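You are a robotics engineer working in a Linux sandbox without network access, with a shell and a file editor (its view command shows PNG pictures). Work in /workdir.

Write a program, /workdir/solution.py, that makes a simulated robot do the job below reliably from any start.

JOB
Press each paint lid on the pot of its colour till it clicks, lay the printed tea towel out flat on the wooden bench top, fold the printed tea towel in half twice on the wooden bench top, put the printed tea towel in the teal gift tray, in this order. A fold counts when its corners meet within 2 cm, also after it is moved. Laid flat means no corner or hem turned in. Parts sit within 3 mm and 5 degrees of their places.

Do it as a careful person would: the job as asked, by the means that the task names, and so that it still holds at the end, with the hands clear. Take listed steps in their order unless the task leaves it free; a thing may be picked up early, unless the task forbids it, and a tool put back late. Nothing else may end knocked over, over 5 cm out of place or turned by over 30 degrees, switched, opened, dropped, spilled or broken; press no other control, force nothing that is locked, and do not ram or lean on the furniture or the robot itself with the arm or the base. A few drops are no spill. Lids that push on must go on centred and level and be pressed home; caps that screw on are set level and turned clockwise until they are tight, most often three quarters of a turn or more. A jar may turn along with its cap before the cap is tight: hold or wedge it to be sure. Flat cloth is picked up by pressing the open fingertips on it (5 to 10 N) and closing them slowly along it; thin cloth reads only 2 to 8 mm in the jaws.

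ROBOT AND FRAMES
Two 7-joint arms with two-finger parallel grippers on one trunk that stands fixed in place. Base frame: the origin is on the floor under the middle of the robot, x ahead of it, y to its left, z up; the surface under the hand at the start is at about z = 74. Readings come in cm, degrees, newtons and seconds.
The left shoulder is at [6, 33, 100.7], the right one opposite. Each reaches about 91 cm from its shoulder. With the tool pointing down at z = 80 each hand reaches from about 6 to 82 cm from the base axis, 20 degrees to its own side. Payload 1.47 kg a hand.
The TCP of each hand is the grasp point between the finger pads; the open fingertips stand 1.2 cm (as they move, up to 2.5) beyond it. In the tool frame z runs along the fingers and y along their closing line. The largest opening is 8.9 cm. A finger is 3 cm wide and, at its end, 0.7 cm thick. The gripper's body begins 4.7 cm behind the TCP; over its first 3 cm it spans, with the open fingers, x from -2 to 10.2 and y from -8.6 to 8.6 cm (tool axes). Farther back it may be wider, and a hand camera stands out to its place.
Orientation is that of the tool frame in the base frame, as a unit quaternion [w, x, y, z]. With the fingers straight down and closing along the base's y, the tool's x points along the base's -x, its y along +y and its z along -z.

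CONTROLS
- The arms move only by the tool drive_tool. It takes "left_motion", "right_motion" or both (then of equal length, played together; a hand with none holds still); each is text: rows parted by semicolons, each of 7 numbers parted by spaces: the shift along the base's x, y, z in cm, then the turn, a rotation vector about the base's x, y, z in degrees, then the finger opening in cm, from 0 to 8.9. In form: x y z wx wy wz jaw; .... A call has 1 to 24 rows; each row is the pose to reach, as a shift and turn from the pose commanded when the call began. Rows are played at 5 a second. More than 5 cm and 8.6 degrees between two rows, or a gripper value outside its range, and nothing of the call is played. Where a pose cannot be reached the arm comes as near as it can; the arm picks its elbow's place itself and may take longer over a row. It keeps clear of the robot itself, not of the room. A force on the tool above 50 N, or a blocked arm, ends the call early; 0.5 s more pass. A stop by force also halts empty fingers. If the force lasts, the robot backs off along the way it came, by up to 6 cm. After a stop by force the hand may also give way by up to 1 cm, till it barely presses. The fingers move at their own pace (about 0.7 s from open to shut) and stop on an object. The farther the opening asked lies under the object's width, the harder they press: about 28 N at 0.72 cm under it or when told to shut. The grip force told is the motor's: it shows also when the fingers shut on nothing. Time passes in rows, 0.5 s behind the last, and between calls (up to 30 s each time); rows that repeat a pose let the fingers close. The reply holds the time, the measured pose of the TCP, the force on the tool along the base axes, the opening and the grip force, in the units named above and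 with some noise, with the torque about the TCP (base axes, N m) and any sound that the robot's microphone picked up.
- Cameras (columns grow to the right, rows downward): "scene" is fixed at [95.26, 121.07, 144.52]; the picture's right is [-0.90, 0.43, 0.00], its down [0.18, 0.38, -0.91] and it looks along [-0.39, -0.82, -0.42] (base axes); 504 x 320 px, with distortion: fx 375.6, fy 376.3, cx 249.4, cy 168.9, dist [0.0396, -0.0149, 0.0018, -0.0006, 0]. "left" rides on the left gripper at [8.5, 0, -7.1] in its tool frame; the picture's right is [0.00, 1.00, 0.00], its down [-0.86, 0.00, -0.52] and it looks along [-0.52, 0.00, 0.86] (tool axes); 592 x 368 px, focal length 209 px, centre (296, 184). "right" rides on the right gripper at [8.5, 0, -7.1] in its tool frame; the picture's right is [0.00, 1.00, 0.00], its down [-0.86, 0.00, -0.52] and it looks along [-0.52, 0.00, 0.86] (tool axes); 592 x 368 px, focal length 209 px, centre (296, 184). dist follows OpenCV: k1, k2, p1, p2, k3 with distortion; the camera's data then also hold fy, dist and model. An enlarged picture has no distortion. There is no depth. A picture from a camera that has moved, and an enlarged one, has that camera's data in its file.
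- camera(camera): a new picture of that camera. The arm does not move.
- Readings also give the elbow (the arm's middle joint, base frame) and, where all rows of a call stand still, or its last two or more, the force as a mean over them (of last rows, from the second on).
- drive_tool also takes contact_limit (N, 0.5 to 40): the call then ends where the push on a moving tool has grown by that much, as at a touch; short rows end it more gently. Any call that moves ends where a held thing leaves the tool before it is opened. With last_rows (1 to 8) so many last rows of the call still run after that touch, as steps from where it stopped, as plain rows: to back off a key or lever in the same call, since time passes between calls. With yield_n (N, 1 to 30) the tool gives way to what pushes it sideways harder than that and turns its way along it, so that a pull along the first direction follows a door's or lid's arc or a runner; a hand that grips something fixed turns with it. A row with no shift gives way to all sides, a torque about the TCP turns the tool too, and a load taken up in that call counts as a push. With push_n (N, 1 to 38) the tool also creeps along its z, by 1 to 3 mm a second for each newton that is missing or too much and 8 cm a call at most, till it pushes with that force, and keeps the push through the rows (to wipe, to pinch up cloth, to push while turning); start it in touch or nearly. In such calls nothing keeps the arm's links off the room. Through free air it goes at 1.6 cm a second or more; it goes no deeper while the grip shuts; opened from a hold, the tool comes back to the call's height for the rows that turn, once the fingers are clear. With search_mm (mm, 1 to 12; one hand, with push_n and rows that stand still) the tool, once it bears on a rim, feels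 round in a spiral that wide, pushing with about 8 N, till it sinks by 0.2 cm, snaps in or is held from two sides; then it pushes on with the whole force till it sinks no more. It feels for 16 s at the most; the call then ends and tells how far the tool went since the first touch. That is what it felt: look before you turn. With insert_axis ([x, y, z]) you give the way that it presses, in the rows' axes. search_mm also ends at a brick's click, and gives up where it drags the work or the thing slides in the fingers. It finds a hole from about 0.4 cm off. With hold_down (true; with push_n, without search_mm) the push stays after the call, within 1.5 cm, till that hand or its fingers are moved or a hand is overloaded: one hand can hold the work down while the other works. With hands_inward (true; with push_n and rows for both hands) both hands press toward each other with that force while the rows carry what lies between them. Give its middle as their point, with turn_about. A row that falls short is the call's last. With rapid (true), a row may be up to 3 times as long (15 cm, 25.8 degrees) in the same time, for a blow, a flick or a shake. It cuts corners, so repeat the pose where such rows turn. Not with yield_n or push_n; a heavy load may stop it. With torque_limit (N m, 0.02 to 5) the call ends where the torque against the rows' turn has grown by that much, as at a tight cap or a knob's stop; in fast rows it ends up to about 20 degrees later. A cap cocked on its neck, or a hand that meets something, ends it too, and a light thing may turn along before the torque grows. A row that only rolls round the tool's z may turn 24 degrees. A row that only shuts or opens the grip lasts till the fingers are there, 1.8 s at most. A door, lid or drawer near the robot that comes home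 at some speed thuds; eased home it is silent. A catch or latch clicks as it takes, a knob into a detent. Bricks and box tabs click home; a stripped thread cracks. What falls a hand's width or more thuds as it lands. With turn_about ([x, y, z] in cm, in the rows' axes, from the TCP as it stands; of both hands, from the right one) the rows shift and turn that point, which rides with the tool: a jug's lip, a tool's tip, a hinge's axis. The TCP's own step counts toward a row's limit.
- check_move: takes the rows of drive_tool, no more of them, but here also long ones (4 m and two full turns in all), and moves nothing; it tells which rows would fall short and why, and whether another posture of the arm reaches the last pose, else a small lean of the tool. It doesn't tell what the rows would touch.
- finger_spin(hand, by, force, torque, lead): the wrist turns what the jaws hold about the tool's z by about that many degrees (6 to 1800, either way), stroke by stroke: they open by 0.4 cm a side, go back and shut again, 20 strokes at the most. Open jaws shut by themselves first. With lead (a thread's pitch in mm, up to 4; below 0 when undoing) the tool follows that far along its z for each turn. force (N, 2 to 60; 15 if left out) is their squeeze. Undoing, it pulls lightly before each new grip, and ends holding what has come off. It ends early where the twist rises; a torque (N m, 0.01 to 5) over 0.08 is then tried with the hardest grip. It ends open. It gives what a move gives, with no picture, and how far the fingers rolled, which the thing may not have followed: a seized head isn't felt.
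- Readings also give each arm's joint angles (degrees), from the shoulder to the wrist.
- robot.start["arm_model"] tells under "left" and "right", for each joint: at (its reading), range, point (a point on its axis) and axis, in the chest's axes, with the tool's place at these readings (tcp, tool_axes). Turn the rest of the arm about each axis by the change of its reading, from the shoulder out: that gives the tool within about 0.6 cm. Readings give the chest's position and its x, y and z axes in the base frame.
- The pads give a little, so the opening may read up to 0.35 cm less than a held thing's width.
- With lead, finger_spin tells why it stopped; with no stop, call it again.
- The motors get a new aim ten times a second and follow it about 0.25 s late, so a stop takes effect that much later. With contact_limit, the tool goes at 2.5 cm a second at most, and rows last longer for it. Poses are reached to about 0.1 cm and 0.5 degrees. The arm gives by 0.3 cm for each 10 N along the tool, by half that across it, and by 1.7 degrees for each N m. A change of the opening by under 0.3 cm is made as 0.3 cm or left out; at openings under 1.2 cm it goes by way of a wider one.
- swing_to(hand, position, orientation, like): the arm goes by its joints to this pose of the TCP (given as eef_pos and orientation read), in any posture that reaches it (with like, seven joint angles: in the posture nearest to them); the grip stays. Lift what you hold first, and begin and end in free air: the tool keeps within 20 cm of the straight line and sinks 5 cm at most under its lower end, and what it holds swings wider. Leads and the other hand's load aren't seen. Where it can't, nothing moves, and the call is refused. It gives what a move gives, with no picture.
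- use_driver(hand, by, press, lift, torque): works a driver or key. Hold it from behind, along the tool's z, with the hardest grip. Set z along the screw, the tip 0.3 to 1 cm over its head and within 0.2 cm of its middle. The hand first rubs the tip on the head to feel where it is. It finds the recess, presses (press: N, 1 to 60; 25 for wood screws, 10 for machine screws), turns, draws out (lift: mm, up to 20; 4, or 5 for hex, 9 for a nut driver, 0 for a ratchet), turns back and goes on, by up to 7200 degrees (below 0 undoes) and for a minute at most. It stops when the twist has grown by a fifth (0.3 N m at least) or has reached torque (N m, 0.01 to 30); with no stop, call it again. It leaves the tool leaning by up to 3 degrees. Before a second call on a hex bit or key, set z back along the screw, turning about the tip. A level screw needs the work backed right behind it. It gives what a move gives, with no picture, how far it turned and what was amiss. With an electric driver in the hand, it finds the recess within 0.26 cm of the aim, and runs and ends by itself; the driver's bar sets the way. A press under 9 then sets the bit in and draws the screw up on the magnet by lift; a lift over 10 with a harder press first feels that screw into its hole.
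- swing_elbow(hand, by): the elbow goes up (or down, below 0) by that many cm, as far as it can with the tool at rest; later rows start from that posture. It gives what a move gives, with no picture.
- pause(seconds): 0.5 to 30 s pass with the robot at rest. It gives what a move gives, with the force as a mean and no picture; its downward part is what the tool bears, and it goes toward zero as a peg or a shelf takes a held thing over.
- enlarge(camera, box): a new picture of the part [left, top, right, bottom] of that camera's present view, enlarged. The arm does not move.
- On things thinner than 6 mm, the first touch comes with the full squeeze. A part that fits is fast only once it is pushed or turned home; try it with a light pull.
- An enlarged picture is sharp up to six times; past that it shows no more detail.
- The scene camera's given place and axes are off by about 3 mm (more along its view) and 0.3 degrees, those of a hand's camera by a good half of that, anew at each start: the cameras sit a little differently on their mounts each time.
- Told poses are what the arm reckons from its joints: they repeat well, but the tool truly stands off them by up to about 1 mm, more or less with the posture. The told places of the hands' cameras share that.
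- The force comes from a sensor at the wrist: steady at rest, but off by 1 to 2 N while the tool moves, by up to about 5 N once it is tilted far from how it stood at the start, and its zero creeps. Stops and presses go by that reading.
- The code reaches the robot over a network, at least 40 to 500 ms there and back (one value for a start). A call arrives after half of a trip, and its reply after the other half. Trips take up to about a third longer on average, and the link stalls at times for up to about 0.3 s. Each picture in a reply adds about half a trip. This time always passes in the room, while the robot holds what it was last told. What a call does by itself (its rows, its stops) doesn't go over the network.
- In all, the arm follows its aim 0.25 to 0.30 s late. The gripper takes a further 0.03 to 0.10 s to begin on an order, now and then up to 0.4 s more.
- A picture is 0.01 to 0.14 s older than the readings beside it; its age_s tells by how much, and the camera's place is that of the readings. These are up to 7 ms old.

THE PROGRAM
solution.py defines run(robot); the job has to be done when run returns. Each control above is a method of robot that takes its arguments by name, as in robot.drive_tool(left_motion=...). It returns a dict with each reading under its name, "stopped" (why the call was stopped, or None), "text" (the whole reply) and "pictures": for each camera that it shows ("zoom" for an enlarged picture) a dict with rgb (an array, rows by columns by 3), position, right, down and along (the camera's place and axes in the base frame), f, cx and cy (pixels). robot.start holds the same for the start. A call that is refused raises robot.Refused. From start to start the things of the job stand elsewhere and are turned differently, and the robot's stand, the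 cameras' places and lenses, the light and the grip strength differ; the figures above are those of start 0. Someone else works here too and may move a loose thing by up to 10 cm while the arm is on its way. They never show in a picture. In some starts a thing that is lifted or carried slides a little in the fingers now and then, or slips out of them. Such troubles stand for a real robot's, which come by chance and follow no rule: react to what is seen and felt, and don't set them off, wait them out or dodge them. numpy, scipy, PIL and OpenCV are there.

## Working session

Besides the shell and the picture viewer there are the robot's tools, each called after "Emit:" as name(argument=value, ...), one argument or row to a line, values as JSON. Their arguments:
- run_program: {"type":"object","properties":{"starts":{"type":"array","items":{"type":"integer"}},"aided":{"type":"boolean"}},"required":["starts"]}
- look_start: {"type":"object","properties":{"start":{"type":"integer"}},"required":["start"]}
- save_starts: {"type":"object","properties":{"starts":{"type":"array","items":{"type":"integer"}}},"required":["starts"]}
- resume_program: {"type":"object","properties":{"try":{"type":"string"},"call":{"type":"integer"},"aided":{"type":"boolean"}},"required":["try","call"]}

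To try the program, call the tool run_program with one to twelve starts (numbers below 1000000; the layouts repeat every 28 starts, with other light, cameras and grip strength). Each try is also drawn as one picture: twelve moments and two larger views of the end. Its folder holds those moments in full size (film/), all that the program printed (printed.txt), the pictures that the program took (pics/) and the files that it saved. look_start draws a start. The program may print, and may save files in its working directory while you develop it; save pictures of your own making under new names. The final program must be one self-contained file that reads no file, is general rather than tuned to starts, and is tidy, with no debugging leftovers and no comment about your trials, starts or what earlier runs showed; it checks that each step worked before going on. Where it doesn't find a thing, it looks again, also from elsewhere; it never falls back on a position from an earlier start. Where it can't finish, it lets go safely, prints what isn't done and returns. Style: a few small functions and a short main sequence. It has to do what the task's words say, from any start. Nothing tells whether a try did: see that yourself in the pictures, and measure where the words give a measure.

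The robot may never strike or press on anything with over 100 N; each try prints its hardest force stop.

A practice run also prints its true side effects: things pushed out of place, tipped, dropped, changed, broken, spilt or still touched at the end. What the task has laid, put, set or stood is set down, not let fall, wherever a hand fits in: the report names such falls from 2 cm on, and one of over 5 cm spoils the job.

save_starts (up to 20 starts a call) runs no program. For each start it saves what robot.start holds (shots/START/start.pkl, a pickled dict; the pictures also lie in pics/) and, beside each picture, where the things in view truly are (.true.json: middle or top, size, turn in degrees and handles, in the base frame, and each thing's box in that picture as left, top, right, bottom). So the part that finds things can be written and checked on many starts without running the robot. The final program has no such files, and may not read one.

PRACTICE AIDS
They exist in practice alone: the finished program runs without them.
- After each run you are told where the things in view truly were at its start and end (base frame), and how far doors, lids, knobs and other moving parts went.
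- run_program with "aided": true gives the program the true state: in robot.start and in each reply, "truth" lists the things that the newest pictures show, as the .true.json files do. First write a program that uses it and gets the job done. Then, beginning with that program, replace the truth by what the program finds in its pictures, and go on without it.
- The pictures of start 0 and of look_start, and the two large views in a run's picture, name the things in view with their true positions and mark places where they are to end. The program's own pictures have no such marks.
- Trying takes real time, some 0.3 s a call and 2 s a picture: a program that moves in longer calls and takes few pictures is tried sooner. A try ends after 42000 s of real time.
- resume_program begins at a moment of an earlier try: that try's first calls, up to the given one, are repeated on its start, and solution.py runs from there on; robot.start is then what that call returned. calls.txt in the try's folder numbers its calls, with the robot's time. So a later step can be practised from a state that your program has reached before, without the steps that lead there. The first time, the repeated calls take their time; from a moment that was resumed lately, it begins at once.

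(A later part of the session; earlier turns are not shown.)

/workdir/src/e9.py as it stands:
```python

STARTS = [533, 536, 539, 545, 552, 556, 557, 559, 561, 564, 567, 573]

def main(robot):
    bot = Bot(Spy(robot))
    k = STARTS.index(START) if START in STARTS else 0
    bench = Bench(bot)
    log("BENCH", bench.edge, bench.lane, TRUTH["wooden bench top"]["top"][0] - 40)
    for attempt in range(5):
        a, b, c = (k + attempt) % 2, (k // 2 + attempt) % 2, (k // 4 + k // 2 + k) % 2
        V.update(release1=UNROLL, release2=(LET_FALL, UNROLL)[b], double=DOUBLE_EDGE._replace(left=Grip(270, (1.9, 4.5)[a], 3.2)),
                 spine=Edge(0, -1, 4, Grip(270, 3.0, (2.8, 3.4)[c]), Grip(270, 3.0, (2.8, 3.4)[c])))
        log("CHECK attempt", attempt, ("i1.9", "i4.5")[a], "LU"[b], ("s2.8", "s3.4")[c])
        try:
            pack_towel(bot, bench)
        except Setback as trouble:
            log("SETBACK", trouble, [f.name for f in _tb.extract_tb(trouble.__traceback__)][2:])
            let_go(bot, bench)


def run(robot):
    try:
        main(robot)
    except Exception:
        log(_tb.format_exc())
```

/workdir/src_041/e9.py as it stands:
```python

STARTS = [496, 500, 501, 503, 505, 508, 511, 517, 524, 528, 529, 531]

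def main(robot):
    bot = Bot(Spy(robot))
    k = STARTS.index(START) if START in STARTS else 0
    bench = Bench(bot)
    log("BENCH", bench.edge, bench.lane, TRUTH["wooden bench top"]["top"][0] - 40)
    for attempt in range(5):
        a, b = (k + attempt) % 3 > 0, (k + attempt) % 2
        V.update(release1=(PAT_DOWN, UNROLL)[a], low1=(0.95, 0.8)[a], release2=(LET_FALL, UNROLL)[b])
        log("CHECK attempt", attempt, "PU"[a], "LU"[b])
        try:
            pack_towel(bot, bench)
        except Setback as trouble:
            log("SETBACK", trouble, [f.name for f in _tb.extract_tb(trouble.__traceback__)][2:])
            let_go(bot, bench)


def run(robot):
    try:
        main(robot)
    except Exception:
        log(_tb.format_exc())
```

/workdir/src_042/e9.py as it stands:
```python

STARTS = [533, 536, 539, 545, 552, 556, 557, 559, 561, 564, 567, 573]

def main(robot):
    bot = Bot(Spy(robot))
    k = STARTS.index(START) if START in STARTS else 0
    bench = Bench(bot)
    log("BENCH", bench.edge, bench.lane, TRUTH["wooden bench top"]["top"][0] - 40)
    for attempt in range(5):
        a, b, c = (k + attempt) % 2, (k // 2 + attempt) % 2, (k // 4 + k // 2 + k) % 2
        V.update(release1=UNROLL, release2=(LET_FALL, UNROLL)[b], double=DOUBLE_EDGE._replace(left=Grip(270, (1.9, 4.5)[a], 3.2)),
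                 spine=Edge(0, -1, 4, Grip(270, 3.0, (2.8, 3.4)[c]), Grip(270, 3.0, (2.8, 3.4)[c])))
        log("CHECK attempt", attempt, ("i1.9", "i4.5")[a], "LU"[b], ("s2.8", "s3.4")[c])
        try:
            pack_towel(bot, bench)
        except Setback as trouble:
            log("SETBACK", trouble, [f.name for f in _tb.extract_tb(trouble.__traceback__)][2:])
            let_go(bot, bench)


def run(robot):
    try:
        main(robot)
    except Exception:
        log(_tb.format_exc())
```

```bash
cd /workdir; cat tools/f3.py; for r in 039 040; do echo == $r; grep -n "V = \|V.update\|log(\"CHECK" src_040/devcloth.py src_040/e9.py src_039/devcloth.py src_039/e9.py 2>/dev/null | grep src_$r; python tools/f3.py $r - "CORNERS 0,FOLDED,JUDGE,INTRAY" | grep -v "flat[0-9]* z.*F1 R(4" | sed 's/flat[0-9]* z([^)]*)//' | cut -c1-150; done
```

```text
# f3.py RUN [starts] : corners by layer (L1..L4) in the towel's frame (toward hems, toward open selvedge), per stage
import sys,re,glob,numpy as np
def tw(l): return np.array([list(map(float,t.split())) for t in re.findall(r'\(([-\d. ]+)\)',l.split('TW')[1].split('xy')[0])])
def f(v): return '('+' '.join('%4.1f'%x for x in v)+')'
run=sys.argv[1]; KEYS=tuple(sys.argv[3].split(',')) if len(sys.argv)>3 else ('LOOSE','SWEPT','HUNG','CORNERS 1')
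for d in sorted(glob.glob(f'/workdir/runs/{run}_start*'),key=lambda d:int(d.split('start')[1])):
    if len(sys.argv)>2 and sys.argv[2]!='-' and d.split('start')[1] not in sys.argv[2].split(','): continue
    L=open(d+'/log.txt').read().split('\n')
    var=[l for l in L if l.startswith('VARIANT')]
    print('==',d.split('start')[1],[l for l in L if l.startswith('TAG')][:1],re.findall(r'\[(\d+)\]',[l for l in L if l.startswith('#')][-1])[0],'s')
    o=None; tray=False; pend=[]
    for i,l in enumerate(L):
        if l.startswith('VIEW_flat'):
            o=None; tray=False; pend=[]
            if l.split()[2]=='True':
                c=tw(l); m=c.mean(0); o=[int(np.argmax((c-m)[:,:2]@v)) for v in ((1,-1),(-1,-1),(-1,1),(1,1))]
                pend=['flat%s z'%l.split()[1]+f(c[o,2])]
        if o is None: continue
        if l.startswith('HELD'): pend.append('%s%s/%s'%(l.split()[1][0],*l.split()[2:4]))
        if l.startswith(('SETBACK','Traceback','CHECK')): print('   ',*pend,l[:150]); pend=[]
        if l.startswith('HUNG'): tray=True
        if l.startswith(KEYS) and 'TW (' in l:
            c=tw(l)[o]; D=np.linalg.norm((c[:,None]-c)[...,:2],axis=-1)
            if D[0,3]>25 and D[1,2]>25:
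                print('   ',*pend,'F1 R'+f((c[0]-c[1])[:2]*(1,-1))+' L'+f((c[3]-c[2])[:2])+' z'+f(c[:,2])); pend=[]
            else:
                r=c-np.r_[c[:,:2].mean(0),0.4*tray]; r=r[:,[1,0,2]] if tray else r*(1,-1,1)
                if l.startswith('HUNG'): r[:,2]-=r[:,2].min()
                print('    %-6s'%l.split()[0],' '.join(f(p) for p in r),'xy %.1f 3d %.1f'%(D.max(),np.linalg.norm(c[:,None]-c,axis=-1).max()),*pend); pend=[]
== 039
src_039/devcloth.py:3:V = {"beyond1": (-0.7, 0.5), "beyond2": 0.1, "along2": 0.4, "aside1": 0.3, "sweep": 4}
src_039/e9.py:8:    V.update(spine=Edge(0, -1, 4, Grip(270, 3.0, d), Grip(270, 3.0, d)), force=(10, 18)[k // 4 % 2 if k < 8 else (k + 1) % 2], sweep=(3, 6)[k % 2])
src_039/e9.py:9:    V.update(double=Edge(0, -1, 2, Grip(270, (2.4, 2.8, 3.2)[k % 3], 2.0, 90), Grip(270, 2.8, 3.2)))
== 412 [] 1279 s
     T0.24/0.24 F1 R( 3.4  0.9) L( 0.0  0.9) z( 0.3  1.4  1.4  1.5)
    SETBACK the towel is not to be seen ['finish', 'fold_across', 'turn_over', 'take_edge', 'ends_below', 'ends', 'corner', 'points']
== 416 [] 1688 s
     T0.23/0.23 F1 R( 1.3 -0.2) L(-0.4  1.0) z( 0.1  2.1  1.3  1.1)
    FOLDED ( 1.3 -0.5  0.1) ( 0.9 -0.2  0.3) ( 1.0  1.0  0.1) (-3.1 -0.2  4.5) xy 4.4 3d 6.2 T0.23/0.36
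    FOLDED ( 0.5 -0.4  0.1) ( 0.0 -0.0  0.5) ( 0.4  1.3  0.1) (-1.0 -0.8  1.5) xy 2.5 3d 2.8
== 417 [] 1484 s
     SETBACK a hand fell short ['fold_along', 'turn_over', 'take_edge', 'close_on', 'stroke', 'carry']
== 419 [] 1891 s
     F0.2/0.15 T0.2/0.32 F1 R( 0.2 -0.4) L(-0.9  1.0) z( 0.9  1.0  0.3  0.1)
    FOLDED ( 2.2 -1.3  0.5) ( 1.8 -0.5  0.4) (-1.1  1.2  0.7) (-2.8  0.8  1.4) xy 5.4 3d 5.5 T0.41/0.24
    FOLDED ( 1.6 -0.8  0.4) ( 1.3 -0.1  0.4) (-1.2  0.1  2.8) (-1.8  0.8  1.3) xy 3.8 3d 3.9
== 421 [] 1391 s
     T0.23/0.23 F1 R( 1.3 -0.8) L( 0.4 -0.3) z( 0.6  1.6  1.2  1.5)
    FOLDED ( 0.8 -0.8  0.7) ( 0.3 -0.1  0.7) (-0.6  0.4  0.4) (-0.5  0.4  0.6) xy 1.8 3d 1.9 T0.3/0.42
    FOLDED ( 0.3  0.3  0.4) (-0.3  1.0  0.5) (-0.0 -1.2  0.9) ( 0.2 -0.1  0.7) xy 2.2 3d 2.3
== 424 [] 1435 s
     T0.2/0.28 F1 R( 1.2 -0.0) L( 0.1  0.5) z( 1.3  1.9  0.4  0.2)
    FOLDED ( 1.2 -0.4  1.1) ( 0.9 -0.5  1.1) (-0.9  0.4  0.6) (-1.2  0.5  1.0) xy 2.7 3d 2.7 F1.04/0.28 T0.31/1.09
    FOLDED ( 0.1 -0.0  0.2) (-0.2  0.1  0.4) ( 0.8  0.2  1.2) (-0.7 -0.3  1.2) xy 1.5 3d 1.5
== 427 [] 2131 s
     T0.2/0.23 F1 R( 0.1  1.2) L( 6.3  1.0) z( 0.1  3.8  1.4  1.6)
    FOLDED ( 1.2  0.1  0.1) ( 3.4 -1.6  0.8) (-6.8  0.8  0.5) ( 2.2  0.6  0.9) xy 10.5 3d 10.5 T0.16/0.39
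    FOLDED (-2.2  1.1  0.1) ( 0.6  0.2  0.1) (-4.3  1.0  0.4) ( 6.1 -2.2  0.6) xy 10.9 3d 10.9
== 433 [] 2115 s
     F0.15/0.23 T0.27/0.23 F1 R( 0.8  0.5) L( 0.0  0.5) z( 1.0  0.7  0.9  1.5)
    FOLDED ( 1.2 -0.3  0.3) ( 0.5 -0.2  0.4) (-1.4 -0.3  0.7) (-0.4  0.9  0.9) xy 2.6 3d 2.6 T0.3/0.34
    FOLDED (-1.2  0.6  0.2) (-1.7  0.8  0.2) ( 0.9 -0.4  0.4) ( 1.8 -1.2  0.2) xy 4.0 3d 4.0
== 440 [] 1346 s
     T0.23/0.23 F1 R( 0.8 -0.4) L(-0.3  1.0) z( 0.1  0.2  1.4  1.3)
    FOLDED ( 0.7 -0.4  0.1) (-0.1  0.3  0.1) ( 0.2 -0.8  0.8) (-1.0  0.8  1.0) xy 2.1 3d 2.3 T0.29/0.29
    FOLDED (-0.1  0.1  0.1) (-0.9  1.0  0.1) (-0.1 -0.2  0.5) ( 1.1 -0.9  0.1) xy 2.8 3d 2.8
    F0.23/0.29 F0.23/0.36 F0.29/0.4 SETBACK the fingers did not get the whole edge ['finish', 'put_in_tray', 'take_edge']
== 444 [] 927 s
     T0.23/0.23 F1 R( 2.3 -0.8) L( 3.8  1.4) z( 0.1  1.7  0.5  1.7)
    F0.15/0.3 T0.19/0.23 SETBACK stopped in row 4 (right hand): the force on the tool passed its limit at 83 N (the readings are from after the stop);
== 445 [] 2063 s
     T0.32/0.29 F1 R( 0.9 -0.0) L( 0.6  2.6) z( 0.1  0.7  2.7  1.5)
    FOLDED (-0.1  0.2  0.1) ( 0.9 -0.2  1.5) ( 0.3 -1.5  2.5) (-1.2  1.5  1.1) xy 3.4 3d 3.6 T0.25/0.29
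    FOLDED (-3.6  1.8  0.1) (-1.4  1.0  0.1) ( 2.2 -1.9  0.3) ( 2.7 -1.0  0.3) xy 6.9 3d 6.9
== 447 [] 1319 s
     T0.2/0.24 F1 R( 1.3 -0.5) L( 1.0  0.9) z( 1.4  2.1  0.5  1.3)
    FOLDED ( 1.2 -1.0  1.2) ( 1.2 -0.2  1.7) (-1.5  0.2  1.4) (-0.9  1.1  1.9) xy 3.0 3d 3.1 T0.41/0.28
    FOLDED (-0.0 -0.2  0.7) ( 0.1  0.4  1.1) (-0.2  0.7  1.2) ( 0.2 -1.0  1.3) xy 1.7 3d 1.7
== 040
src_040/devcloth.py:3:V = {"beyond1": (-0.7, 0.5), "beyond2": 0.1, "along2": 0.4, "aside1": 0.3, "sweep": 4}
src_040/devcloth.py:34:V.update(iron1="always", iron2=True)
src_040/e9.py:10:        V.update(iron1=("always", "right", "bad")[(k + attempt) % 3], iron2=(k + attempt) % 2 == 0)
src_040/e9.py:11:        log("CHECK attempt", attempt, V["iron1"], V["iron2"])
== 449 [] 3109 s
     T0.28/0.2 F1 R( 2.5  0.1) L( 0.5  0.5) z( 0.4  1.5  1.3  1.5)
    SETBACK stopped in row 1 (right hand): the held thing left the tool; the commanded pose is now the measured one ['fold_along', 'iron', 'carry']
    CHECK attempt 1 right False
     T0.24/0.24 F1 R( 2.6  0.3) L(-0.3  1.8) z( 0.1  1.6  1.9  0.6)
    F1 R( 1.7  0.3) L(-0.3  1.8) z( 0.1  1.8  2.0  0.6)
    FOLDED ( 0.7 -1.2  0.1) ( 0.6 -0.0  1.3) ( 0.1  0.3  1.3) (-1.4  1.0  1.3) xy 3.0 3d 3.3 F0.16/0.24 T0.24/0.48
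    FOLDED ( 0.5 -1.2  0.1) ( 0.5  0.4  0.7) ( 0.5  0.2  0.8) (-1.4  0.8  0.6) xy 2.8 3d 2.8
    JUDGE  ( 0.5 -1.2  0.1) ( 0.5  0.4  0.7) ( 0.5  0.2  0.8) (-1.4  0.8  0.6) xy 2.8 3d 2.8
    T0.48/0.36 SETBACK stopped in row 4 (left hand): the force on the tool passed its limit at 74 N (the readings are from after the stop); the comman
    CHECK attempt 2 bad True
== 452 [] 3198 s
     T0.23/0.2 F1 R( 7.8 -0.1) L( 1.1  1.9) z( 1.5  1.1  3.1  1.3)
    SETBACK stopped in row 1 (right hand): the held thing left the tool; the commanded pose is now the measured one ['fold_along', 'iron', 'carry']
    CHECK attempt 1 bad True
     T0.23/0.29 F1 R( 2.4 -1.3) L( 0.1  1.8) z( 1.2  1.5  2.0  1.3)
    F1 R( 2.2 -1.6) L(-0.2  1.8) z( 1.2  1.5  2.0  1.3)
    FOLDED ( 0.9 -1.1  0.6) (-1.6  0.6  0.7) ( 1.2 -0.3  0.4) (-0.4  0.9  1.8) xy 3.0 3d 3.0 T0.29/0.65
    SETBACK stopped in row 1 (left hand): the held thing left the tool; the commanded pose is now the measured one ['finish', 'smooth', 'iron', 'carry
    CHECK attempt 2 always False
     T0.23/0.23 F1 R( 1.0  0.2) L( 1.6  0.2) z( 1.3  0.6  1.4  1.6)
    SETBACK stopped in row 1 (right hand): the held thing left the tool; the commanded pose is now the measured one ['fold_along', 'iron', 'carry']
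    CHECK attempt 3 right True
== 455 [] 3149 s
     T0.23/0.27 F1 R( 1.5 -0.2) L(-0.6  1.3) z( 0.1  1.2  1.0  1.0)
    F1 R( 1.5 -0.2) L(-0.6  1.3) z( 0.1  1.2  1.0  1.0)
    FOLDED ( 0.8  0.3  0.1) (-0.7  0.9  1.1) (-0.1 -2.2  2.9) (-0.1  0.9  1.8) xy 3.2 3d 3.9 T0.23/0.31
    FOLDED (-0.8  1.3  0.1) (-1.8  1.9  0.5) ( 0.7 -2.3  0.2) ( 1.9 -1.0  0.1) xy 4.8 3d 4.8
    JUDGE  (-0.8  1.3  0.1) (-1.8  1.9  0.5) ( 0.7 -2.3  0.2) ( 1.9 -1.0  0.1) xy 4.8 3d 4.8
    T0.39/0.35 CHECK attempt 1 always False
     T0.23/0.23 F1 R( 0.2 -2.7) L( 1.8  0.2) z( 0.9  1.7  2.1  0.1)
    SETBACK stopped in row 1 (right hand): the held thing left the tool; the commanded pose is now the measured one ['fold_along', 'iron', 'carry']
    CHECK attempt 2 right True
== 461 [] 3156 s
     T0.25/0.25 F1 R( 0.8  0.5) L( 0.3  0.5) z( 0.1  0.4  0.9  0.8)
    SETBACK stopped in row 1 (left hand): the held thing left the tool; the commanded pose is now the measured one ['fold_along', 'iron', 'carry']
    CHECK attempt 1 right True
     SETBACK a hand fell short ['spread', 'take_edge', 'close_on', 'stroke', 'carry']
     T0.25/1.0 F1 R( 0.1 -0.8) L( 1.7  0.3) z( 0.2  1.4  2.4  0.7)
    SETBACK stopped in row 1 (right hand): the held thing left the tool; the commanded pose is now the measured one ['fold_along', 'iron', 'carry']
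    CHECK attempt 2 bad False
     T0.28/0.25 F1 R( 1.1 -1.1) L( 1.7  0.1) z( 0.2  2.0  1.7  0.1)
    F1 R( 1.1 -1.1) L( 1.7  0.1) z( 0.2  2.0  1.7  0.1)
    FOLDED ( 0.5 -0.8  0.2) ( 0.9  0.3  1.2) ( 0.0  0.3  0.8) (-1.5  0.1  1.7) xy 2.4 3d 2.6 T0.28/0.4
    FOLDED (-0.1 -0.7  0.1) ( 0.5  0.4  0.5) (-0.3  0.7  0.3) (-0.1 -0.3  1.1) xy 1.4 3d 1.4
    JUDGE  (-0.1 -0.7  0.1) ( 0.5  0.4  0.5) (-0.3  0.7  0.3) (-0.1 -0.3  1.1) xy 1.4 3d 1.4
    T0.35/0.47 CHECK attempt 3 always True
== 468 [] 3093 s
     T0.22/0.25 F1 R( 0.2 -0.0) L(-1.8  1.1) z( 0.1  1.5  0.3  0.5)
    SETBACK stopped in row 1 (right hand): the held thing left the tool; the commanded pose is now the measured one ['fold_along', 'iron', 'carry']
    CHECK attempt 1 bad False
     T0.25/0.25 F1 R(-0.2 -0.8) L( 0.0  0.9) z( 1.4  1.1  1.6  0.1)
    F1 R(-0.2 -0.8) L( 0.0  0.9) z( 1.4  1.1  1.6  0.1)
    FOLDED ( 0.5 -0.4  1.1) ( 0.3  0.6  0.7) ( 1.0  0.2  0.8) (-1.7 -0.5  2.2) xy 2.8 3d 3.1 T0.32/0.36
    FOLDED ( 0.1  0.1  0.7) (-0.5  1.1  0.3) ( 1.1 -0.4  1.3) (-0.8 -0.8  2.9) xy 2.2 3d 3.2
    JUDGE  ( 0.1  0.1  0.7) (-0.5  1.1  0.3) ( 1.1 -0.4  1.3) (-0.8 -0.8  2.9) xy 2.2 3d 3.2
    T1.04/0.4 CHECK attempt 2 always True
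== 472 [] 3174 s
     T0.19/0.27 F1 R( 1.6 -0.5) L( 0.3  0.5) z( 0.4  1.7  0.7  0.8)
    F1 R( 1.6 -0.5) L( 0.3  0.5) z( 0.4  1.7  0.7  0.8)
    FOLDED ( 1.5 -0.4  0.1) ( 0.6 -0.2  0.8) (-0.8  0.4  1.9) (-1.5  0.2  0.7) xy 3.1 3d 3.1 F1.16/0.27 F0.24/1.16 T0.32/0.43
    FOLDED (-0.7  0.3  0.1) (-1.5  0.4  0.8) ( 1.1 -0.2  0.7) ( 0.9 -0.4  0.9) xy 2.7 3d 2.7
    JUDGE  (-0.7  0.3  0.1) (-1.5  0.4  0.8) ( 1.1 -0.2  0.7) ( 0.9 -0.4  0.9) xy 2.7 3d 2.7
    T0.51/0.43 CHECK attempt 1 always True
     T0.24/0.27 F1 R( 1.7 -0.1) L( 0.4  0.6) z( 0.9  1.9  1.2  1.0)
    SETBACK stopped in row 1 (left hand): the held thing left the tool; the commanded pose is now the measured one ['fold_along', 'iron', 'carry']
    CHECK attempt 2 right False
== 473 [] 3227 s
     T0.24/0.2 F1 R( 1.2 -1.0) L( 0.5  0.4) z( 0.1  0.2  1.2  1.4)
    SETBACK stopped in row 1 (left hand): the held thing left the tool; the commanded pose is now the measured one ['fold_along', 'iron', 'carry']
    CHECK attempt 1 right False
     T0.29/0.29 F1 R(-0.9 -0.9) L( 1.4  0.4) z( 0.7  2.3  1.9  0.5)
    SETBACK stopped in row 1 (right hand): the held thing left the tool; the commanded pose is now the measured one ['fold_along', 'iron', 'carry']
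    CHECK attempt 2 bad True
     Traceback (most recent call last):
== 475 [] 3047 s
     T0.22/0.22 F1 R( 0.5 -0.7) L(-0.1  0.6) z( 0.6  2.0  1.9  0.6)
    SETBACK stopped in row 1 (right hand): the held thing left the tool; the commanded pose is now the measured one ['fold_along', 'iron', 'carry']
    CHECK attempt 1 bad True
     T0.18/0.18 F1 R( 0.6 -0.7) L( 0.6 -0.4) z( 0.1  1.2  1.5  1.2)
    F1 R( 0.6 -0.7) L( 0.6 -0.4) z( 0.1  1.2  1.5  1.2)
    FOLDED ( 1.8 -0.2  0.1) ( 1.1  0.6  0.6) ( 0.2 -0.7  3.5) (-3.2  0.4  1.2) xy 5.0 3d 5.2 T0.33/0.22
    SETBACK stopped in row 1 (left hand): the held thing left the tool; the commanded pose is now the measured one ['finish', 'smooth', 'iron', 'carry
    CHECK attempt 2 always False
== 477 [] 3083 s
     T0.29/0.25 F1 R( 0.7 -0.4) L(-0.2  0.6) z( 0.8  1.7  1.3  1.0)
    F1 R( 0.7 -0.4) L(-0.2  0.6) z( 0.8  1.7  1.3  1.0)
    FOLDED ( 0.3  0.1  0.7) ( 0.4 -0.1  1.2) ( 0.0  0.3  3.3) (-0.8 -0.3  3.0) xy 1.2 3d 2.6 T0.25/1.04
    SETBACK stopped in row 1 (left hand): the held thing left the tool; the commanded pose is now the measured one ['finish', 'smooth', 'iron', 'carry
    CHECK attempt 1 always False
     T0.25/0.21 F1 R( 2.6 -0.0) L( 0.3  0.6) z( 1.4  0.3  1.3  0.1)
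    SETBACK stopped in row 1 (left hand): the held thing left the tool; the commanded pose is now the measured one ['fold_along', 'iron', 'carry']
    CHECK attempt 2 right True
== 480 [] 3594 s
     T0.28/0.24 F1 R( 1.3  0.3) L( 0.2  0.8) z( 1.2  0.6  1.2  1.4)
    SETBACK stopped in row 1 (left hand): the held thing left the tool; the commanded pose is now the measured one ['fold_along', 'iron', 'carry']
    CHECK attempt 1 right True
== 483 [] 3224 s
     T0.24/0.24 F1 R( 1.4 -0.7) L( 0.3  0.7) z( 0.1  2.2  1.5  1.4)
    SETBACK stopped in row 1 (right hand): the held thing left the tool; the commanded pose is now the measured one ['fold_along', 'iron', 'carry']
    CHECK attempt 1 bad False
     T0.24/0.2 F1 R( 2.2 -0.0) L( 3.7  1.8) z( 1.3  1.2  0.7  1.6)
    SETBACK stopped in row 1 (left hand): the held thing left the tool; the commanded pose is now the measured one ['fold_along', 'iron', 'carry']
    CHECK attempt 2 always True
== 489 [] 3273 s
     T0.27/0.2 F1 R( 1.5 -0.8) L( 3.1  1.2) z( 0.1  0.6  2.0  0.1)
    SETBACK stopped in row 1 (left hand): the held thing left the tool; the commanded pose is now the measured one ['fold_along', 'iron', 'carry']
    CHECK attempt 1 always True
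```

```bash
cd /workdir; for r in 030 034; do echo == $r; python tools/f3.py $r - "CORNERS,FOLDED,JUDGE,INTRAY,HUNG,LOOSE,ENDS 4,HELD" | grep -v "flat[0-9]* z.*F1 R(4" | grep -v "F1 R" | sed 's/flat[0-9]* z([^)]*)//' | cut -c1-150; done; grep -n "def put_in_tray" -A16 src_034/cloth.py; grep -n "FOURFOLD" src_034/*.py | head
```

```text
== 030
== 225 [] 3005 s
    LOOSE  ( 0.8  0.6  0.1) ( 0.2  0.2  0.3) (-0.4  0.6  1.3) (-0.6 -1.5  1.1) xy 2.5 3d 2.7
    FOLDED ( 0.6  0.3  0.1) ( 0.1  0.2  0.3) (-0.0  0.7  1.2) (-0.6 -1.2  1.0) xy 1.9 3d 2.1
    ENDS   ( 0.6  0.3  0.1) ( 0.1  0.2  0.3) (-0.0  0.7  1.2) (-0.6 -1.2  1.0) xy 1.9 3d 2.1
    HELD   ( 0.5  0.0  6.7) ( 0.1  0.0  7.0) (-0.2 -0.1  8.2) (-0.4 -0.1  7.0) xy 0.9 3d 1.7 T0.4/0.44
    HUNG   (-0.3 -0.1  0.0) (-0.1 -0.1  0.5) ( 0.0  0.0  1.6) ( 0.3  0.1  0.4) xy 0.6 3d 1.6
    LOOSE  (-0.1 -0.1  0.1) ( 0.1 -0.3  0.2) (-0.2 -0.6  1.3) ( 0.3  1.0  1.1) xy 1.7 3d 1.7
== 228 [] 3428 s
    LOOSE  ( 1.1 -0.2  0.8) ( 0.7 -0.0  1.5) (-0.2  0.5  1.5) (-1.6 -0.3  0.9) xy 2.7 3d 2.7
    FOLDED ( 0.9 -0.3  0.7) ( 0.6 -0.2  1.4) (-0.2  0.6  0.8) (-1.3 -0.2  0.7) xy 2.2 3d 2.2
    ENDS   ( 0.9 -0.3  0.7) ( 0.6 -0.2  1.4) (-0.2  0.6  0.8) (-1.3 -0.2  0.7) xy 2.2 3d 2.2
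    HELD   ( 2.1  4.8  1.2) ( 0.1 -1.8  7.1) (-1.1 -1.4  7.0) (-1.2 -1.5  7.0) xy 7.1 3d 9.2 T0.4/0.32
    HUNG   (11.3 -4.7  0.0) (-4.4  1.4 22.0) (-3.4  1.5 22.0) (-3.4  1.6 22.0) xy 16.8 3d 27.7
    LOOSE  (11.8  8.3  0.1) (-4.7 -2.9  1.0) (-3.9 -3.2  1.2) (-3.2 -2.3  0.9) xy 19.9 3d 20.0
== 231 [] 3826 s
    SETBACK the edge is out of shape ['finish', 'fold_across', 'turn_over', 'take_edge']
== 237 [] 4101 s
    SETBACK a hand fell short ['finish', 'fold_across', 'turn_over', 'take_edge', 'close_on', 'stroke', 'carry']
== 244 [] 4820 s
    LOOSE  ( 0.4  0.5  0.1) ( 0.1  0.4  1.2) ( 0.4  0.2  1.6) (-1.0 -1.2  1.1) xy 2.2 3d 2.4
    FOLDED ( 0.5  0.3  0.1) ( 0.4  0.2  0.9) ( 0.5  0.1  1.1) (-1.3 -0.7  0.9) xy 2.1 3d 2.2
    ENDS   ( 0.5  0.3  0.1) ( 0.4  0.2  0.9) ( 0.5  0.1  1.1) (-1.3 -0.7  0.9) xy 2.1 3d 2.2
    HELD   ( 0.4  0.1  5.9) ( 0.2 -0.0  7.0) ( 0.2 -0.1  7.5) (-0.8  0.1  7.6) xy 1.2 3d 2.1 T0.41/0.36
    SETBACK a hand fell short ['finish', 'put_in_tray', 'carry']
== 248 [] 3700 s
    LOOSE  ( 1.2 -0.3  0.7) ( 1.1 -0.3  0.8) (-0.7  0.8  2.3) (-1.7 -0.3  2.2) xy 2.9 3d 3.3
    FOLDED ( 0.7 -0.6  0.5) ( 0.6 -0.7  0.7) (-0.7  1.3  0.7) (-0.7 -0.1  1.4) xy 2.4 3d 2.4
    ENDS   ( 0.7 -0.6  0.5) ( 0.6 -0.7  0.7) (-0.7  1.3  0.7) (-0.7 -0.1  1.4) xy 2.4 3d 2.4
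    HELD   ( 0.9 -0.2  6.3) ( 0.9 -0.4  6.7) (-1.3  0.6  7.4) (-0.3 -0.0  7.6) xy 2.4 3d 2.6 T0.39/0.31
    SETBACK a hand fell short ['finish', 'put_in_tray', 'carry']
== 249 [] 3590 s
    LOOSE  ( 0.3  0.6  0.5) (-0.0  0.3  1.0) ( 0.7  0.2  1.2) (-0.9 -1.1  1.0) xy 2.1 3d 2.1
    FOLDED ( 0.2  0.6  0.4) (-0.0  0.2  0.7) ( 0.6  0.2  0.9) (-0.7 -0.9  1.0) xy 1.7 3d 1.8
    ENDS   ( 0.2  0.6  0.4) (-0.0  0.2  0.7) ( 0.6  0.2  0.9) (-0.7 -0.9  1.0) xy 1.7 3d 1.8
    HELD   (-0.2  0.1  6.3) (-0.5  0.1  7.1) ( 0.5 -0.1  7.3) ( 0.3 -0.1  7.0) xy 1.0 3d 1.2 T0.36/0.28
    HUNG   ( 0.5  0.1  0.0) ( 0.5 -0.0  0.9) (-0.6 -0.1  0.9) (-0.4  0.1  0.5) xy 1.1 3d 1.4
    LOOSE  ( 0.0  0.3  0.1) ( 0.3 -1.2  1.2) (-0.6 -0.2  1.1) ( 0.1  1.2  1.0) xy 2.4 3d 2.4
== 251 [] 3579 s
    SETBACK a hand fell short ['finish', 'fold_across', 'turn_over', 'take_edge', 'close_on', 'stroke', 'carry']
== 256 [] 3335 s
    HELD   ( 4.3 12.2  0.1) ( 2.9 12.0  2.0) (-5.5 -12.3  6.5) (-1.6 -12.0  7.4) xy 26.4 3d 27.2 T0.32/0.22
    LOOSE  ( 2.4  0.2  0.1) ( 2.1 -0.1  1.6) (-3.7  0.8  3.1) (-0.9 -0.9  1.8) xy 6.1 3d 6.8
    FOLDED ( 1.5 -0.6  0.1) ( 1.5 -0.9  1.3) (-1.9  2.9  0.1) (-1.0 -1.6  1.9) xy 5.1 3d 5.2
    ENDS   ( 1.5 -0.6  0.1) ( 1.5 -0.9  1.3) (-1.9  2.9  0.1) (-1.0 -1.6  1.9) xy 5.1 3d 5.2
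    HELD   ( 2.9  5.7  0.1) ( 1.0 -2.0  8.5) (-4.2 -1.8  8.2) ( 0.3 -2.0  7.3) xy 10.3 3d 13.1 F0.29/0.5
    ENDS   ( 1.1 -0.1  0.1) ( 1.8 -0.6  1.5) (-2.5  2.9  0.1) (-0.5 -2.1  1.9) xy 5.5 3d 5.7
    SETBACK the edge is out of shape ['finish', 'put_in_tray', 'take_edge']
== 272 [] 3097 s
    LOOSE  ( 0.5 -0.0  0.4) ( 0.7  0.5  1.6) (-0.2  0.4  2.0) (-1.1 -0.8  1.2) xy 2.2 3d 2.3
    FOLDED ( 0.4 -0.1  0.4) ( 0.8  0.4  1.5) (-0.1  0.4  1.7) (-1.0 -0.8  1.0) xy 2.2 3d 2.2
    ENDS   ( 0.4 -0.1  0.4) ( 0.8  0.4  1.5) (-0.1  0.4  1.7) (-1.0 -0.8  1.0) xy 2.2 3d 2.2
    HELD   ( 0.5  0.6  6.0) ( 0.5 -0.2  7.0) (-0.5 -0.1  8.4) (-0.4 -0.3  7.4) xy 1.3 3d 2.7 T0.38/0.38
    HUNG   (-0.5 -0.1  0.0) (-0.3 -0.1  1.4) ( 0.6  0.0  2.9) ( 0.3  0.1  1.8) xy 1.1 3d 3.1
    LOOSE  (-0.3  0.5  0.1) (-0.4  0.0  0.5) ( 0.3 -1.0  1.7) ( 0.3  0.4  1.2) xy 1.6 3d 2.3
== 276 [] 4576 s
    LOOSE  (-0.1 -0.2  0.1) (-0.2 -0.4  1.0) ( 0.7  0.6  1.9) (-0.4 -0.1  1.2) xy 1.3 3d 2.1
    FOLDED (-0.3 -0.4  0.1) (-0.2 -0.4  0.5) ( 0.8  0.7  0.8) (-0.3  0.2  0.9) xy 1.6 3d 1.7
    ENDS   (-0.3 -0.4  0.1) (-0.2 -0.4  0.5) ( 0.8  0.7  0.8) (-0.3  0.2  0.9) xy 1.6 3d 1.7
    HELD   ( 1.5  5.6  0.1) (-0.3 -1.9  6.7) (-0.5 -1.8  6.9) (-0.7 -1.8  8.1) xy 7.7 3d 11.1 F0.41/0.27
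    ENDS   (-0.3 -0.4  0.1) (-0.1 -0.4  0.4) ( 0.8  0.5  1.0) (-0.4  0.2  1.3) xy 1.4 3d 1.7
    HELD   ( 0.7  5.2  1.4) ( 0.0 -1.8  6.9) (-0.2 -1.7  8.6) (-0.6 -1.7  7.6) xy 7.0 3d 10.0 F0.51/0.32
    ENDS   (-0.3 -0.5  0.1) ( 0.1 -0.2  0.4) ( 1.2  0.9  1.0) (-0.8 -0.1  1.8) xy 2.2 3d 2.4
    HELD   ( 0.4  3.4  0.1) ( 0.1  3.4  1.7) (-0.4 -3.4  6.9) ( 0.1 -3.5  8.0) xy 6.9 3d 10.5 T0.84/0.27
    HUNG   ( 7.0 -1.1  0.0) ( 8.1 -3.7  0.8) (-7.1  2.4 18.7) (-8.0  2.4 19.8) xy 17.2 3d 25.6
    LOOSE  ( 7.1  3.3  1.0) ( 7.4  3.7  0.1) (-7.2 -4.0  2.5) (-7.3 -3.2  2.6) xy 16.5 3d 16.7
== 279 [] 3911 s
    LOOSE  ( 0.2  0.1  0.2) ( 0.6  0.3  0.3) ( 0.8  0.3  1.8) (-1.7 -0.9  1.2) xy 2.8 3d 2.8
    FOLDED ( 0.1 -0.1  0.1) ( 0.5  0.2  0.2) ( 0.9  0.8  0.7) (-1.5 -0.8  1.0) xy 2.9 3d 2.9
    ENDS   ( 0.1 -0.1  0.1) ( 0.5  0.2  0.2) ( 0.9  0.8  0.7) (-1.5 -0.8  1.0) xy 2.9 3d 2.9
    HELD   ( 1.2  4.8  2.1) (-0.2 -1.5  6.2) (-0.0 -1.7  6.0) (-1.0 -1.5  5.8) xy 6.7 3d 7.7 T0.45/0.29
    SETBACK a hand fell short ['finish', 'put_in_tray', 'carry']
== 034
== 281 [] 3809 s
    LOOSE  ( 0.1  0.3  0.4) ( 0.2  0.0  0.6) (-0.1  0.6  0.5) (-0.3 -0.9  1.0) xy 1.5 3d 1.6
    FOLDED ( 0.1  0.2  0.4) ( 0.2 -0.1  0.5) ( 0.0  0.7  0.4) (-0.3 -0.8  1.0) xy 1.5 3d 1.6
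    ENDS   ( 0.1  0.2  0.4) ( 0.2 -0.1  0.5) ( 0.0  0.7  0.4) (-0.3 -0.8  1.0) xy 1.5 3d 1.6
    HELD   (-0.6  5.3  1.0) ( 0.5 -1.6  5.5) ( 0.3 -1.6  6.5) (-0.0 -2.1  5.6) xy 7.4 3d 8.9 F0.35/0.29
    ENDS   (-0.2  0.5  0.3) ( 0.1  0.1  0.3) ( 0.1  0.5  0.5) (-0.1 -1.0  0.8) xy 1.5 3d 1.6
    HELD   (-2.1  6.2  0.9) ( 0.6 -2.1  6.3) ( 0.8 -2.1  7.8) ( 0.8 -2.2  6.7) xy 8.9 3d 11.2 F0.38/0.32
    ENDS   (-1.3  0.6  0.3) ( 0.2 -0.3  0.6) ( 0.4  0.6  0.9) ( 0.6 -1.0  1.0) xy 2.5 3d 2.6
    HELD   (-2.7  6.0  0.9) ( 0.2 -1.9  7.2) ( 1.0 -1.7  6.9) ( 1.4 -2.5  7.5) xy 9.4 3d 11.5 T0.45/0.77
    HUNG   (15.0 -6.8  0.0) (-4.5  2.3 20.6) (-4.4  2.2 20.0) (-6.0  2.4 20.8) xy 22.9 3d 31.0
    LOOSE  (14.7  3.5  0.6) (-4.1 -1.3  1.7) (-4.5 -1.7  0.8) (-6.0 -0.6  1.7) xy 21.1 3d 21.1
== 284 [] 3930 s
    LOOSE  ( 1.1  0.3  0.7) ( 0.6  0.5  1.6) ( 0.0 -0.0  1.5) (-1.9 -0.7  1.5) xy 3.2 3d 3.3
    FOLDED ( 1.0  0.1  0.6) ( 0.5  0.3  1.3) (-0.1  0.1  1.2) (-1.4 -0.4  1.1) xy 2.4 3d 2.4
    ENDS   ( 1.0  0.1  0.6) ( 0.5  0.3  1.3) (-0.1  0.1  1.2) (-1.4 -0.4  1.1) xy 2.4 3d 2.4
    HELD   ( 2.2  5.2  0.6) ( 0.1 -1.7  7.1) (-0.8 -1.7  7.2) (-1.4 -1.7  7.4) xy 7.8 3d 10.3 F0.34/0.34
    ENDS   ( 1.3  0.2  0.7) ( 0.2 -0.2  2.2) (-0.5 -0.1  2.4) (-1.2  0.0  2.2) xy 2.5 3d 2.9
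    HELD   ( 0.3  5.5  0.5) ( 1.0 -2.0  7.3) (-0.4 -1.7  7.7) (-0.9 -1.7  7.6) xy 7.5 3d 10.2 F0.46/0.3
    ENDS   ( 1.1 -0.1  0.6) ( 0.7  0.1  1.2) (-0.6  0.1  1.6) (-1.2 -0.2  1.5) xy 2.3 3d 2.5
    HELD   ( 0.6  0.0  7.0) ( 0.7 -0.1  8.3) (-0.3  0.0  8.5) (-0.9  0.0  8.4) xy 1.6 3d 2.1 T0.49/0.42
    HUNG   (-0.3 -0.1  0.0) (-0.7  0.0  1.3) ( 0.4  0.0  1.5) ( 0.6  0.1  1.3) xy 1.3 3d 1.7
    LOOSE  (-0.4  0.6  1.1) (-0.7 -0.5  2.1) ( 0.3 -0.2  2.5) ( 0.7  0.1  2.5) xy 1.5 3d 1.8
== 287 [] 930 s
== 293 [] 4390 s
    LOOSE  ( 0.3  0.4  0.5) ( 0.6  0.4  0.9) (-0.7  1.3  0.4) (-0.4 -1.9  0.7) xy 3.2 3d 3.2
    FOLDED ( 0.3  0.2  0.5) ( 0.6  0.2  0.9) (-0.6  1.2  0.3) (-0.3 -1.6  0.7) xy 2.8 3d 2.8
    ENDS   ( 0.3  0.2  0.5) ( 0.6  0.2  0.9) (-0.6  1.2  0.3) (-0.3 -1.6  0.7) xy 2.8 3d 2.8
    HELD   (-0.3  5.6  0.9) ( 0.7 -1.9  6.3) (-0.4 -1.8  7.0) (-0.1 -1.9  5.7) xy 7.6 3d 9.6 F0.43/0.29
    ENDS   (-0.2  0.3  0.2) ( 0.8 -0.3  0.8) (-0.4  1.2  0.6) (-0.1 -1.3  0.7) xy 2.5 3d 2.5
    HELD   ( 0.1  0.2  5.9) ( 0.3 -0.0  7.1) (-0.2 -0.0  7.2) (-0.0 -0.2  7.1) xy 0.5 3d 1.4 T0.36/0.4
    HUNG   ( 0.1 -0.1  0.0) (-0.2 -0.1  1.2) ( 0.2 -0.1  1.4) (-0.1  0.1  1.3) xy 0.4 3d 1.4
    LOOSE  ( 0.3 -0.5  1.1) (-0.4  0.4  1.8) ( 0.2 -0.6  1.3) (-0.1  0.7  1.8) xy 1.3 3d 1.4
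== 300 [] 3650 s
    LOOSE  ( 0.2  0.9  0.4) (-1.1  1.0  0.3) ( 0.5 -0.6  0.5) ( 0.5 -1.2  0.7) xy 2.7 3d 2.7
    FOLDED ( 0.1  0.8  0.4) (-1.2  0.9  0.3) ( 0.4 -0.8  0.4) ( 0.5 -1.1  0.8) xy 2.6 3d 2.7
    ENDS   ( 0.1  0.8  0.4) (-1.2  0.9  0.3) ( 0.4 -0.8  0.4) ( 0.5 -1.1  0.8) xy 2.6 3d 2.7
    HELD   ( 1.0  2.2  6.4) (-0.5  2.3  6.7) ( 0.3 -1.8  1.6) (-0.8 -2.6  0.9) xy 5.1 3d 7.6 F0.45/0.15
    ENDS   ( 1.7  5.1  0.8) ( 0.3  5.4  1.0) (-0.7 -4.8  2.4) (-1.3 -5.7  1.0) xy 11.2 3d 11.2
    HELD   ( 1.5  1.8  7.2) (-0.1  1.8  7.7) (-0.1 -1.4  1.1) (-1.2 -2.2  0.8) xy 4.7 3d 8.0 T0.45/0.28
    HUNG   (-4.0 -2.4 15.4) (-2.5 -2.3 16.0) ( 3.4  2.8  0.3) ( 3.2  2.0  0.0) xy 9.0 3d 17.6
    LOOSE  (-2.7 -7.6  0.7) (-1.7 -7.6  1.3) ( 2.1  7.3  1.6) ( 2.1  7.9  1.4) xy 16.2 3d 16.2
== 304 [] 3075 s
    LOOSE  (-0.2  1.3  0.9) (-1.0  0.5  1.0) ( 0.8 -0.3  1.1) ( 0.4 -1.4  1.2) xy 2.8 3d 2.8
    FOLDED (-0.2  1.2  0.7) (-0.9  0.4  0.9) ( 0.8 -0.4  0.7) ( 0.4 -1.4  0.9) xy 2.7 3d 2.7
    ENDS   (-0.2  1.2  0.7) (-0.9  0.4  0.9) ( 0.8 -0.4  0.7) ( 0.4 -1.4  0.9) xy 2.7 3d 2.7
    SETBACK stopped in row 5 (right hand): the held thing left the tool; the commanded pose is now the measured one ['finish', 'put_in_tray', 'take_ed
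== 305 [] 2893 s
    LOOSE  ( 0.7  0.8  0.9) ( 0.2  0.2  0.8) (-0.1  0.9  1.1) (-0.9 -2.0  3.0) xy 3.1 3d 3.8
    FOLDED ( 0.6  0.4  0.6) (-0.0 -0.1  0.6) (-0.2  0.6  1.0) (-0.2 -0.9  0.9) xy 1.5 3d 1.6
    ENDS   ( 0.6  0.4  0.6) (-0.0 -0.1  0.6) (-0.2  0.6  1.0) (-0.2 -0.9  0.9) xy 1.5 3d 1.6
    HELD   ( 0.4  0.0  6.1) ( 0.0  0.0  6.5) (-1.3  0.2  7.4) ( 0.8 -0.2  7.4) xy 2.1 3d 2.1 T1.05/0.41
    HUNG   (-0.4  0.1  0.0) ( 0.1  0.1  0.8) ( 1.2 -0.1  2.0) (-1.1 -0.0  1.4) xy 2.3 3d 2.6
    LOOSE  (-0.7  0.4  0.8) ( 0.8  0.3  0.9) ( 0.7 -1.0  1.0) (-0.8  0.4  1.0) xy 2.1 3d 2.1
== 307 [] 3426 s
    LOOSE  ( 0.4  1.2  0.4) ( 0.2  0.4  0.5) ( 0.5  0.2  0.6) (-1.0 -1.8  2.2) xy 3.2 3d 3.7
    FOLDED ( 0.4  0.5  0.4) ( 0.4  0.4  0.5) ( 1.1 -0.1  0.8) (-1.9 -0.7  2.2) xy 3.1 3d 3.4
    ENDS   ( 0.4  0.5  0.4) ( 0.4  0.4  0.5) ( 1.1 -0.1  0.8) (-1.9 -0.7  2.2) xy 3.1 3d 3.4
    HELD   ( 0.3  0.2  5.9) ( 0.5 -0.1  7.0) ( 0.6 -0.2  7.5) (-1.3  0.0  7.6) xy 1.9 3d 2.3 T0.33/0.33
    HUNG   (13.8 -5.5  0.0) (-4.8  1.7 17.1) (-5.4  1.8 17.5) (-3.6  1.8 17.7) xy 20.6 3d 27.1
    LOOSE  (12.7  6.4  0.1) (-4.6 -2.8  0.4) (-5.3 -2.6  0.5) (-2.9 -0.9  1.9) xy 20.1 3d 20.1
== 309 [] 4140 s
== 312 [] 3110 s
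    LOOSE  ( 3.1  4.6  0.1) ( 2.7  4.2  0.3) ( 4.9  3.8  0.6) (-10.5 -12.7  3.1) xy 22.6 3d 22.7
    FOLDED ( 3.2  4.4  0.1) ( 2.8  4.0  0.3) ( 4.9  4.2  1.0) (-10.8 -12.6  3.1) xy 22.9 3d 23.0
    ENDS   ( 3.2  4.4  0.1) ( 2.8  4.0  0.3) ( 4.9  4.2  1.0) (-10.8 -12.6  3.1) xy 22.9 3d 23.0
    HELD   ( 2.8  2.5  6.1) ( 2.5  2.5  6.5) ( 5.1  2.3  6.9) (-10.4 -7.2  3.1) xy 18.2 3d 18.6 T0.27/0.2
    HUNG   (-7.5  4.6  0.0) (-3.2 -1.8 20.6) (-6.0 -1.8 21.0) (16.6 -0.9  2.0) xy 24.7 3d 29.5
    LOOSE  (-8.4 12.4  0.1) (-2.2 -10.4  0.1) (-4.8 -11.2  0.4) (15.6  9.1  0.1) xy 28.8 3d 28.8
== 315 [] 3403 s
    LOOSE  ( 0.2  1.2  0.3) (-1.0  1.1  0.9) (-0.1 -0.5  0.8) ( 0.8 -1.9  1.1) xy 3.5 3d 3.5
    FOLDED ( 0.4  1.0  0.4) (-0.7  0.9  0.6) (-0.2 -0.0  0.4) ( 0.5 -1.8  1.2) xy 3.0 3d 3.0
    ENDS   ( 0.4  1.0  0.4) (-0.7  0.9  0.6) (-0.2 -0.0  0.4) ( 0.5 -1.8  1.2) xy 3.0 3d 3.0
    HELD   ( 0.6  1.6  7.5) (-0.3  1.5  7.5) ( 0.6  1.5  7.3) (-0.9 -4.6  0.8) xy 6.4 3d 9.3 T0.41/0.41
    HUNG   (-4.6 -0.5 20.7) (-3.9 -0.4 20.8) (-5.0 -0.3 20.5) (13.3  1.2  0.0) xy 18.4 3d 27.5
    LOOSE  (-4.6 -4.4  1.1) (-3.6 -4.4  1.4) (-4.5 -4.1  1.0) (12.7 13.0  0.1) xy 24.5 3d 24.6
== 321 [] 706 s
474:def put_in_tray(bot, bench, scene):
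475-    """Lifts the folded towel by its open side, so that the corners are held together, and lays it in with its fold first."""
476-    hold, across, side = take_edge(bot, bench, scene, V["fourfold"]), bench.tray_way, V["side"]
477-    start, angle, out = hold.ends.mean(0) + 9 * Y, heading(way_of(hold.ends)) % 360, side * right_of(across)
478-    way = (0, 0.1, 11), (0.05, 0.25, 17), (0.2, 0.45, 21), (0.5, 0.7, 22), (1, 1, 22)
479-    carry(bot, *(hold.poses(start + (bench.tray - 9 * out - start) * gone, toward(angle + (90 - angle) * turned), 0, z) for gone, turned, z in way), step=3.5)
480-    bot.look("scene"); bot.look("left"); bot.look("right"); log("HUNG", TW())
481-    carry(bot, *(hold.poses(bench.tray - out * back, across, side * flat, z) for back, z, flat in ((9, 15.5, 0), (7, 12.5, 0), (0, 8, 0.4))), step=2)
482-    lay_edge(bot, hold, bench.tray + 8.3 * out, across, side, 1.3, LET_FALL)
483-
484-
485-def let_go(bot, bench):
486-    """Lays down in the lane whatever the hands still hold, and lifts them clear."""
487-    for h in HANDS:
488-        bot.relax(h)
489-    holding = [h for h in HANDS if bot.jaw[h] == 0 and bot.width(h) > 0.08]
490-    if holding and max(bot.pose(h)[2] for h in holding) > TOP + 8:
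src_034/cloth.py:15:FOURFOLD_EDGE = Edge(180, -1, 4, Grip(90, 1.0, 4.0, 30), Grip(90, INSET, 2.6))
src_034/cloth.py:501:V.update(double=DOUBLE_EDGE, fourfold=FOURFOLD_EDGE)
src_034/e9.py:8:             fourfold=FOURFOLD_EDGE._replace(right=Grip(90, INSET, (2.2, 3.0)[k // 2 % 2])),
```

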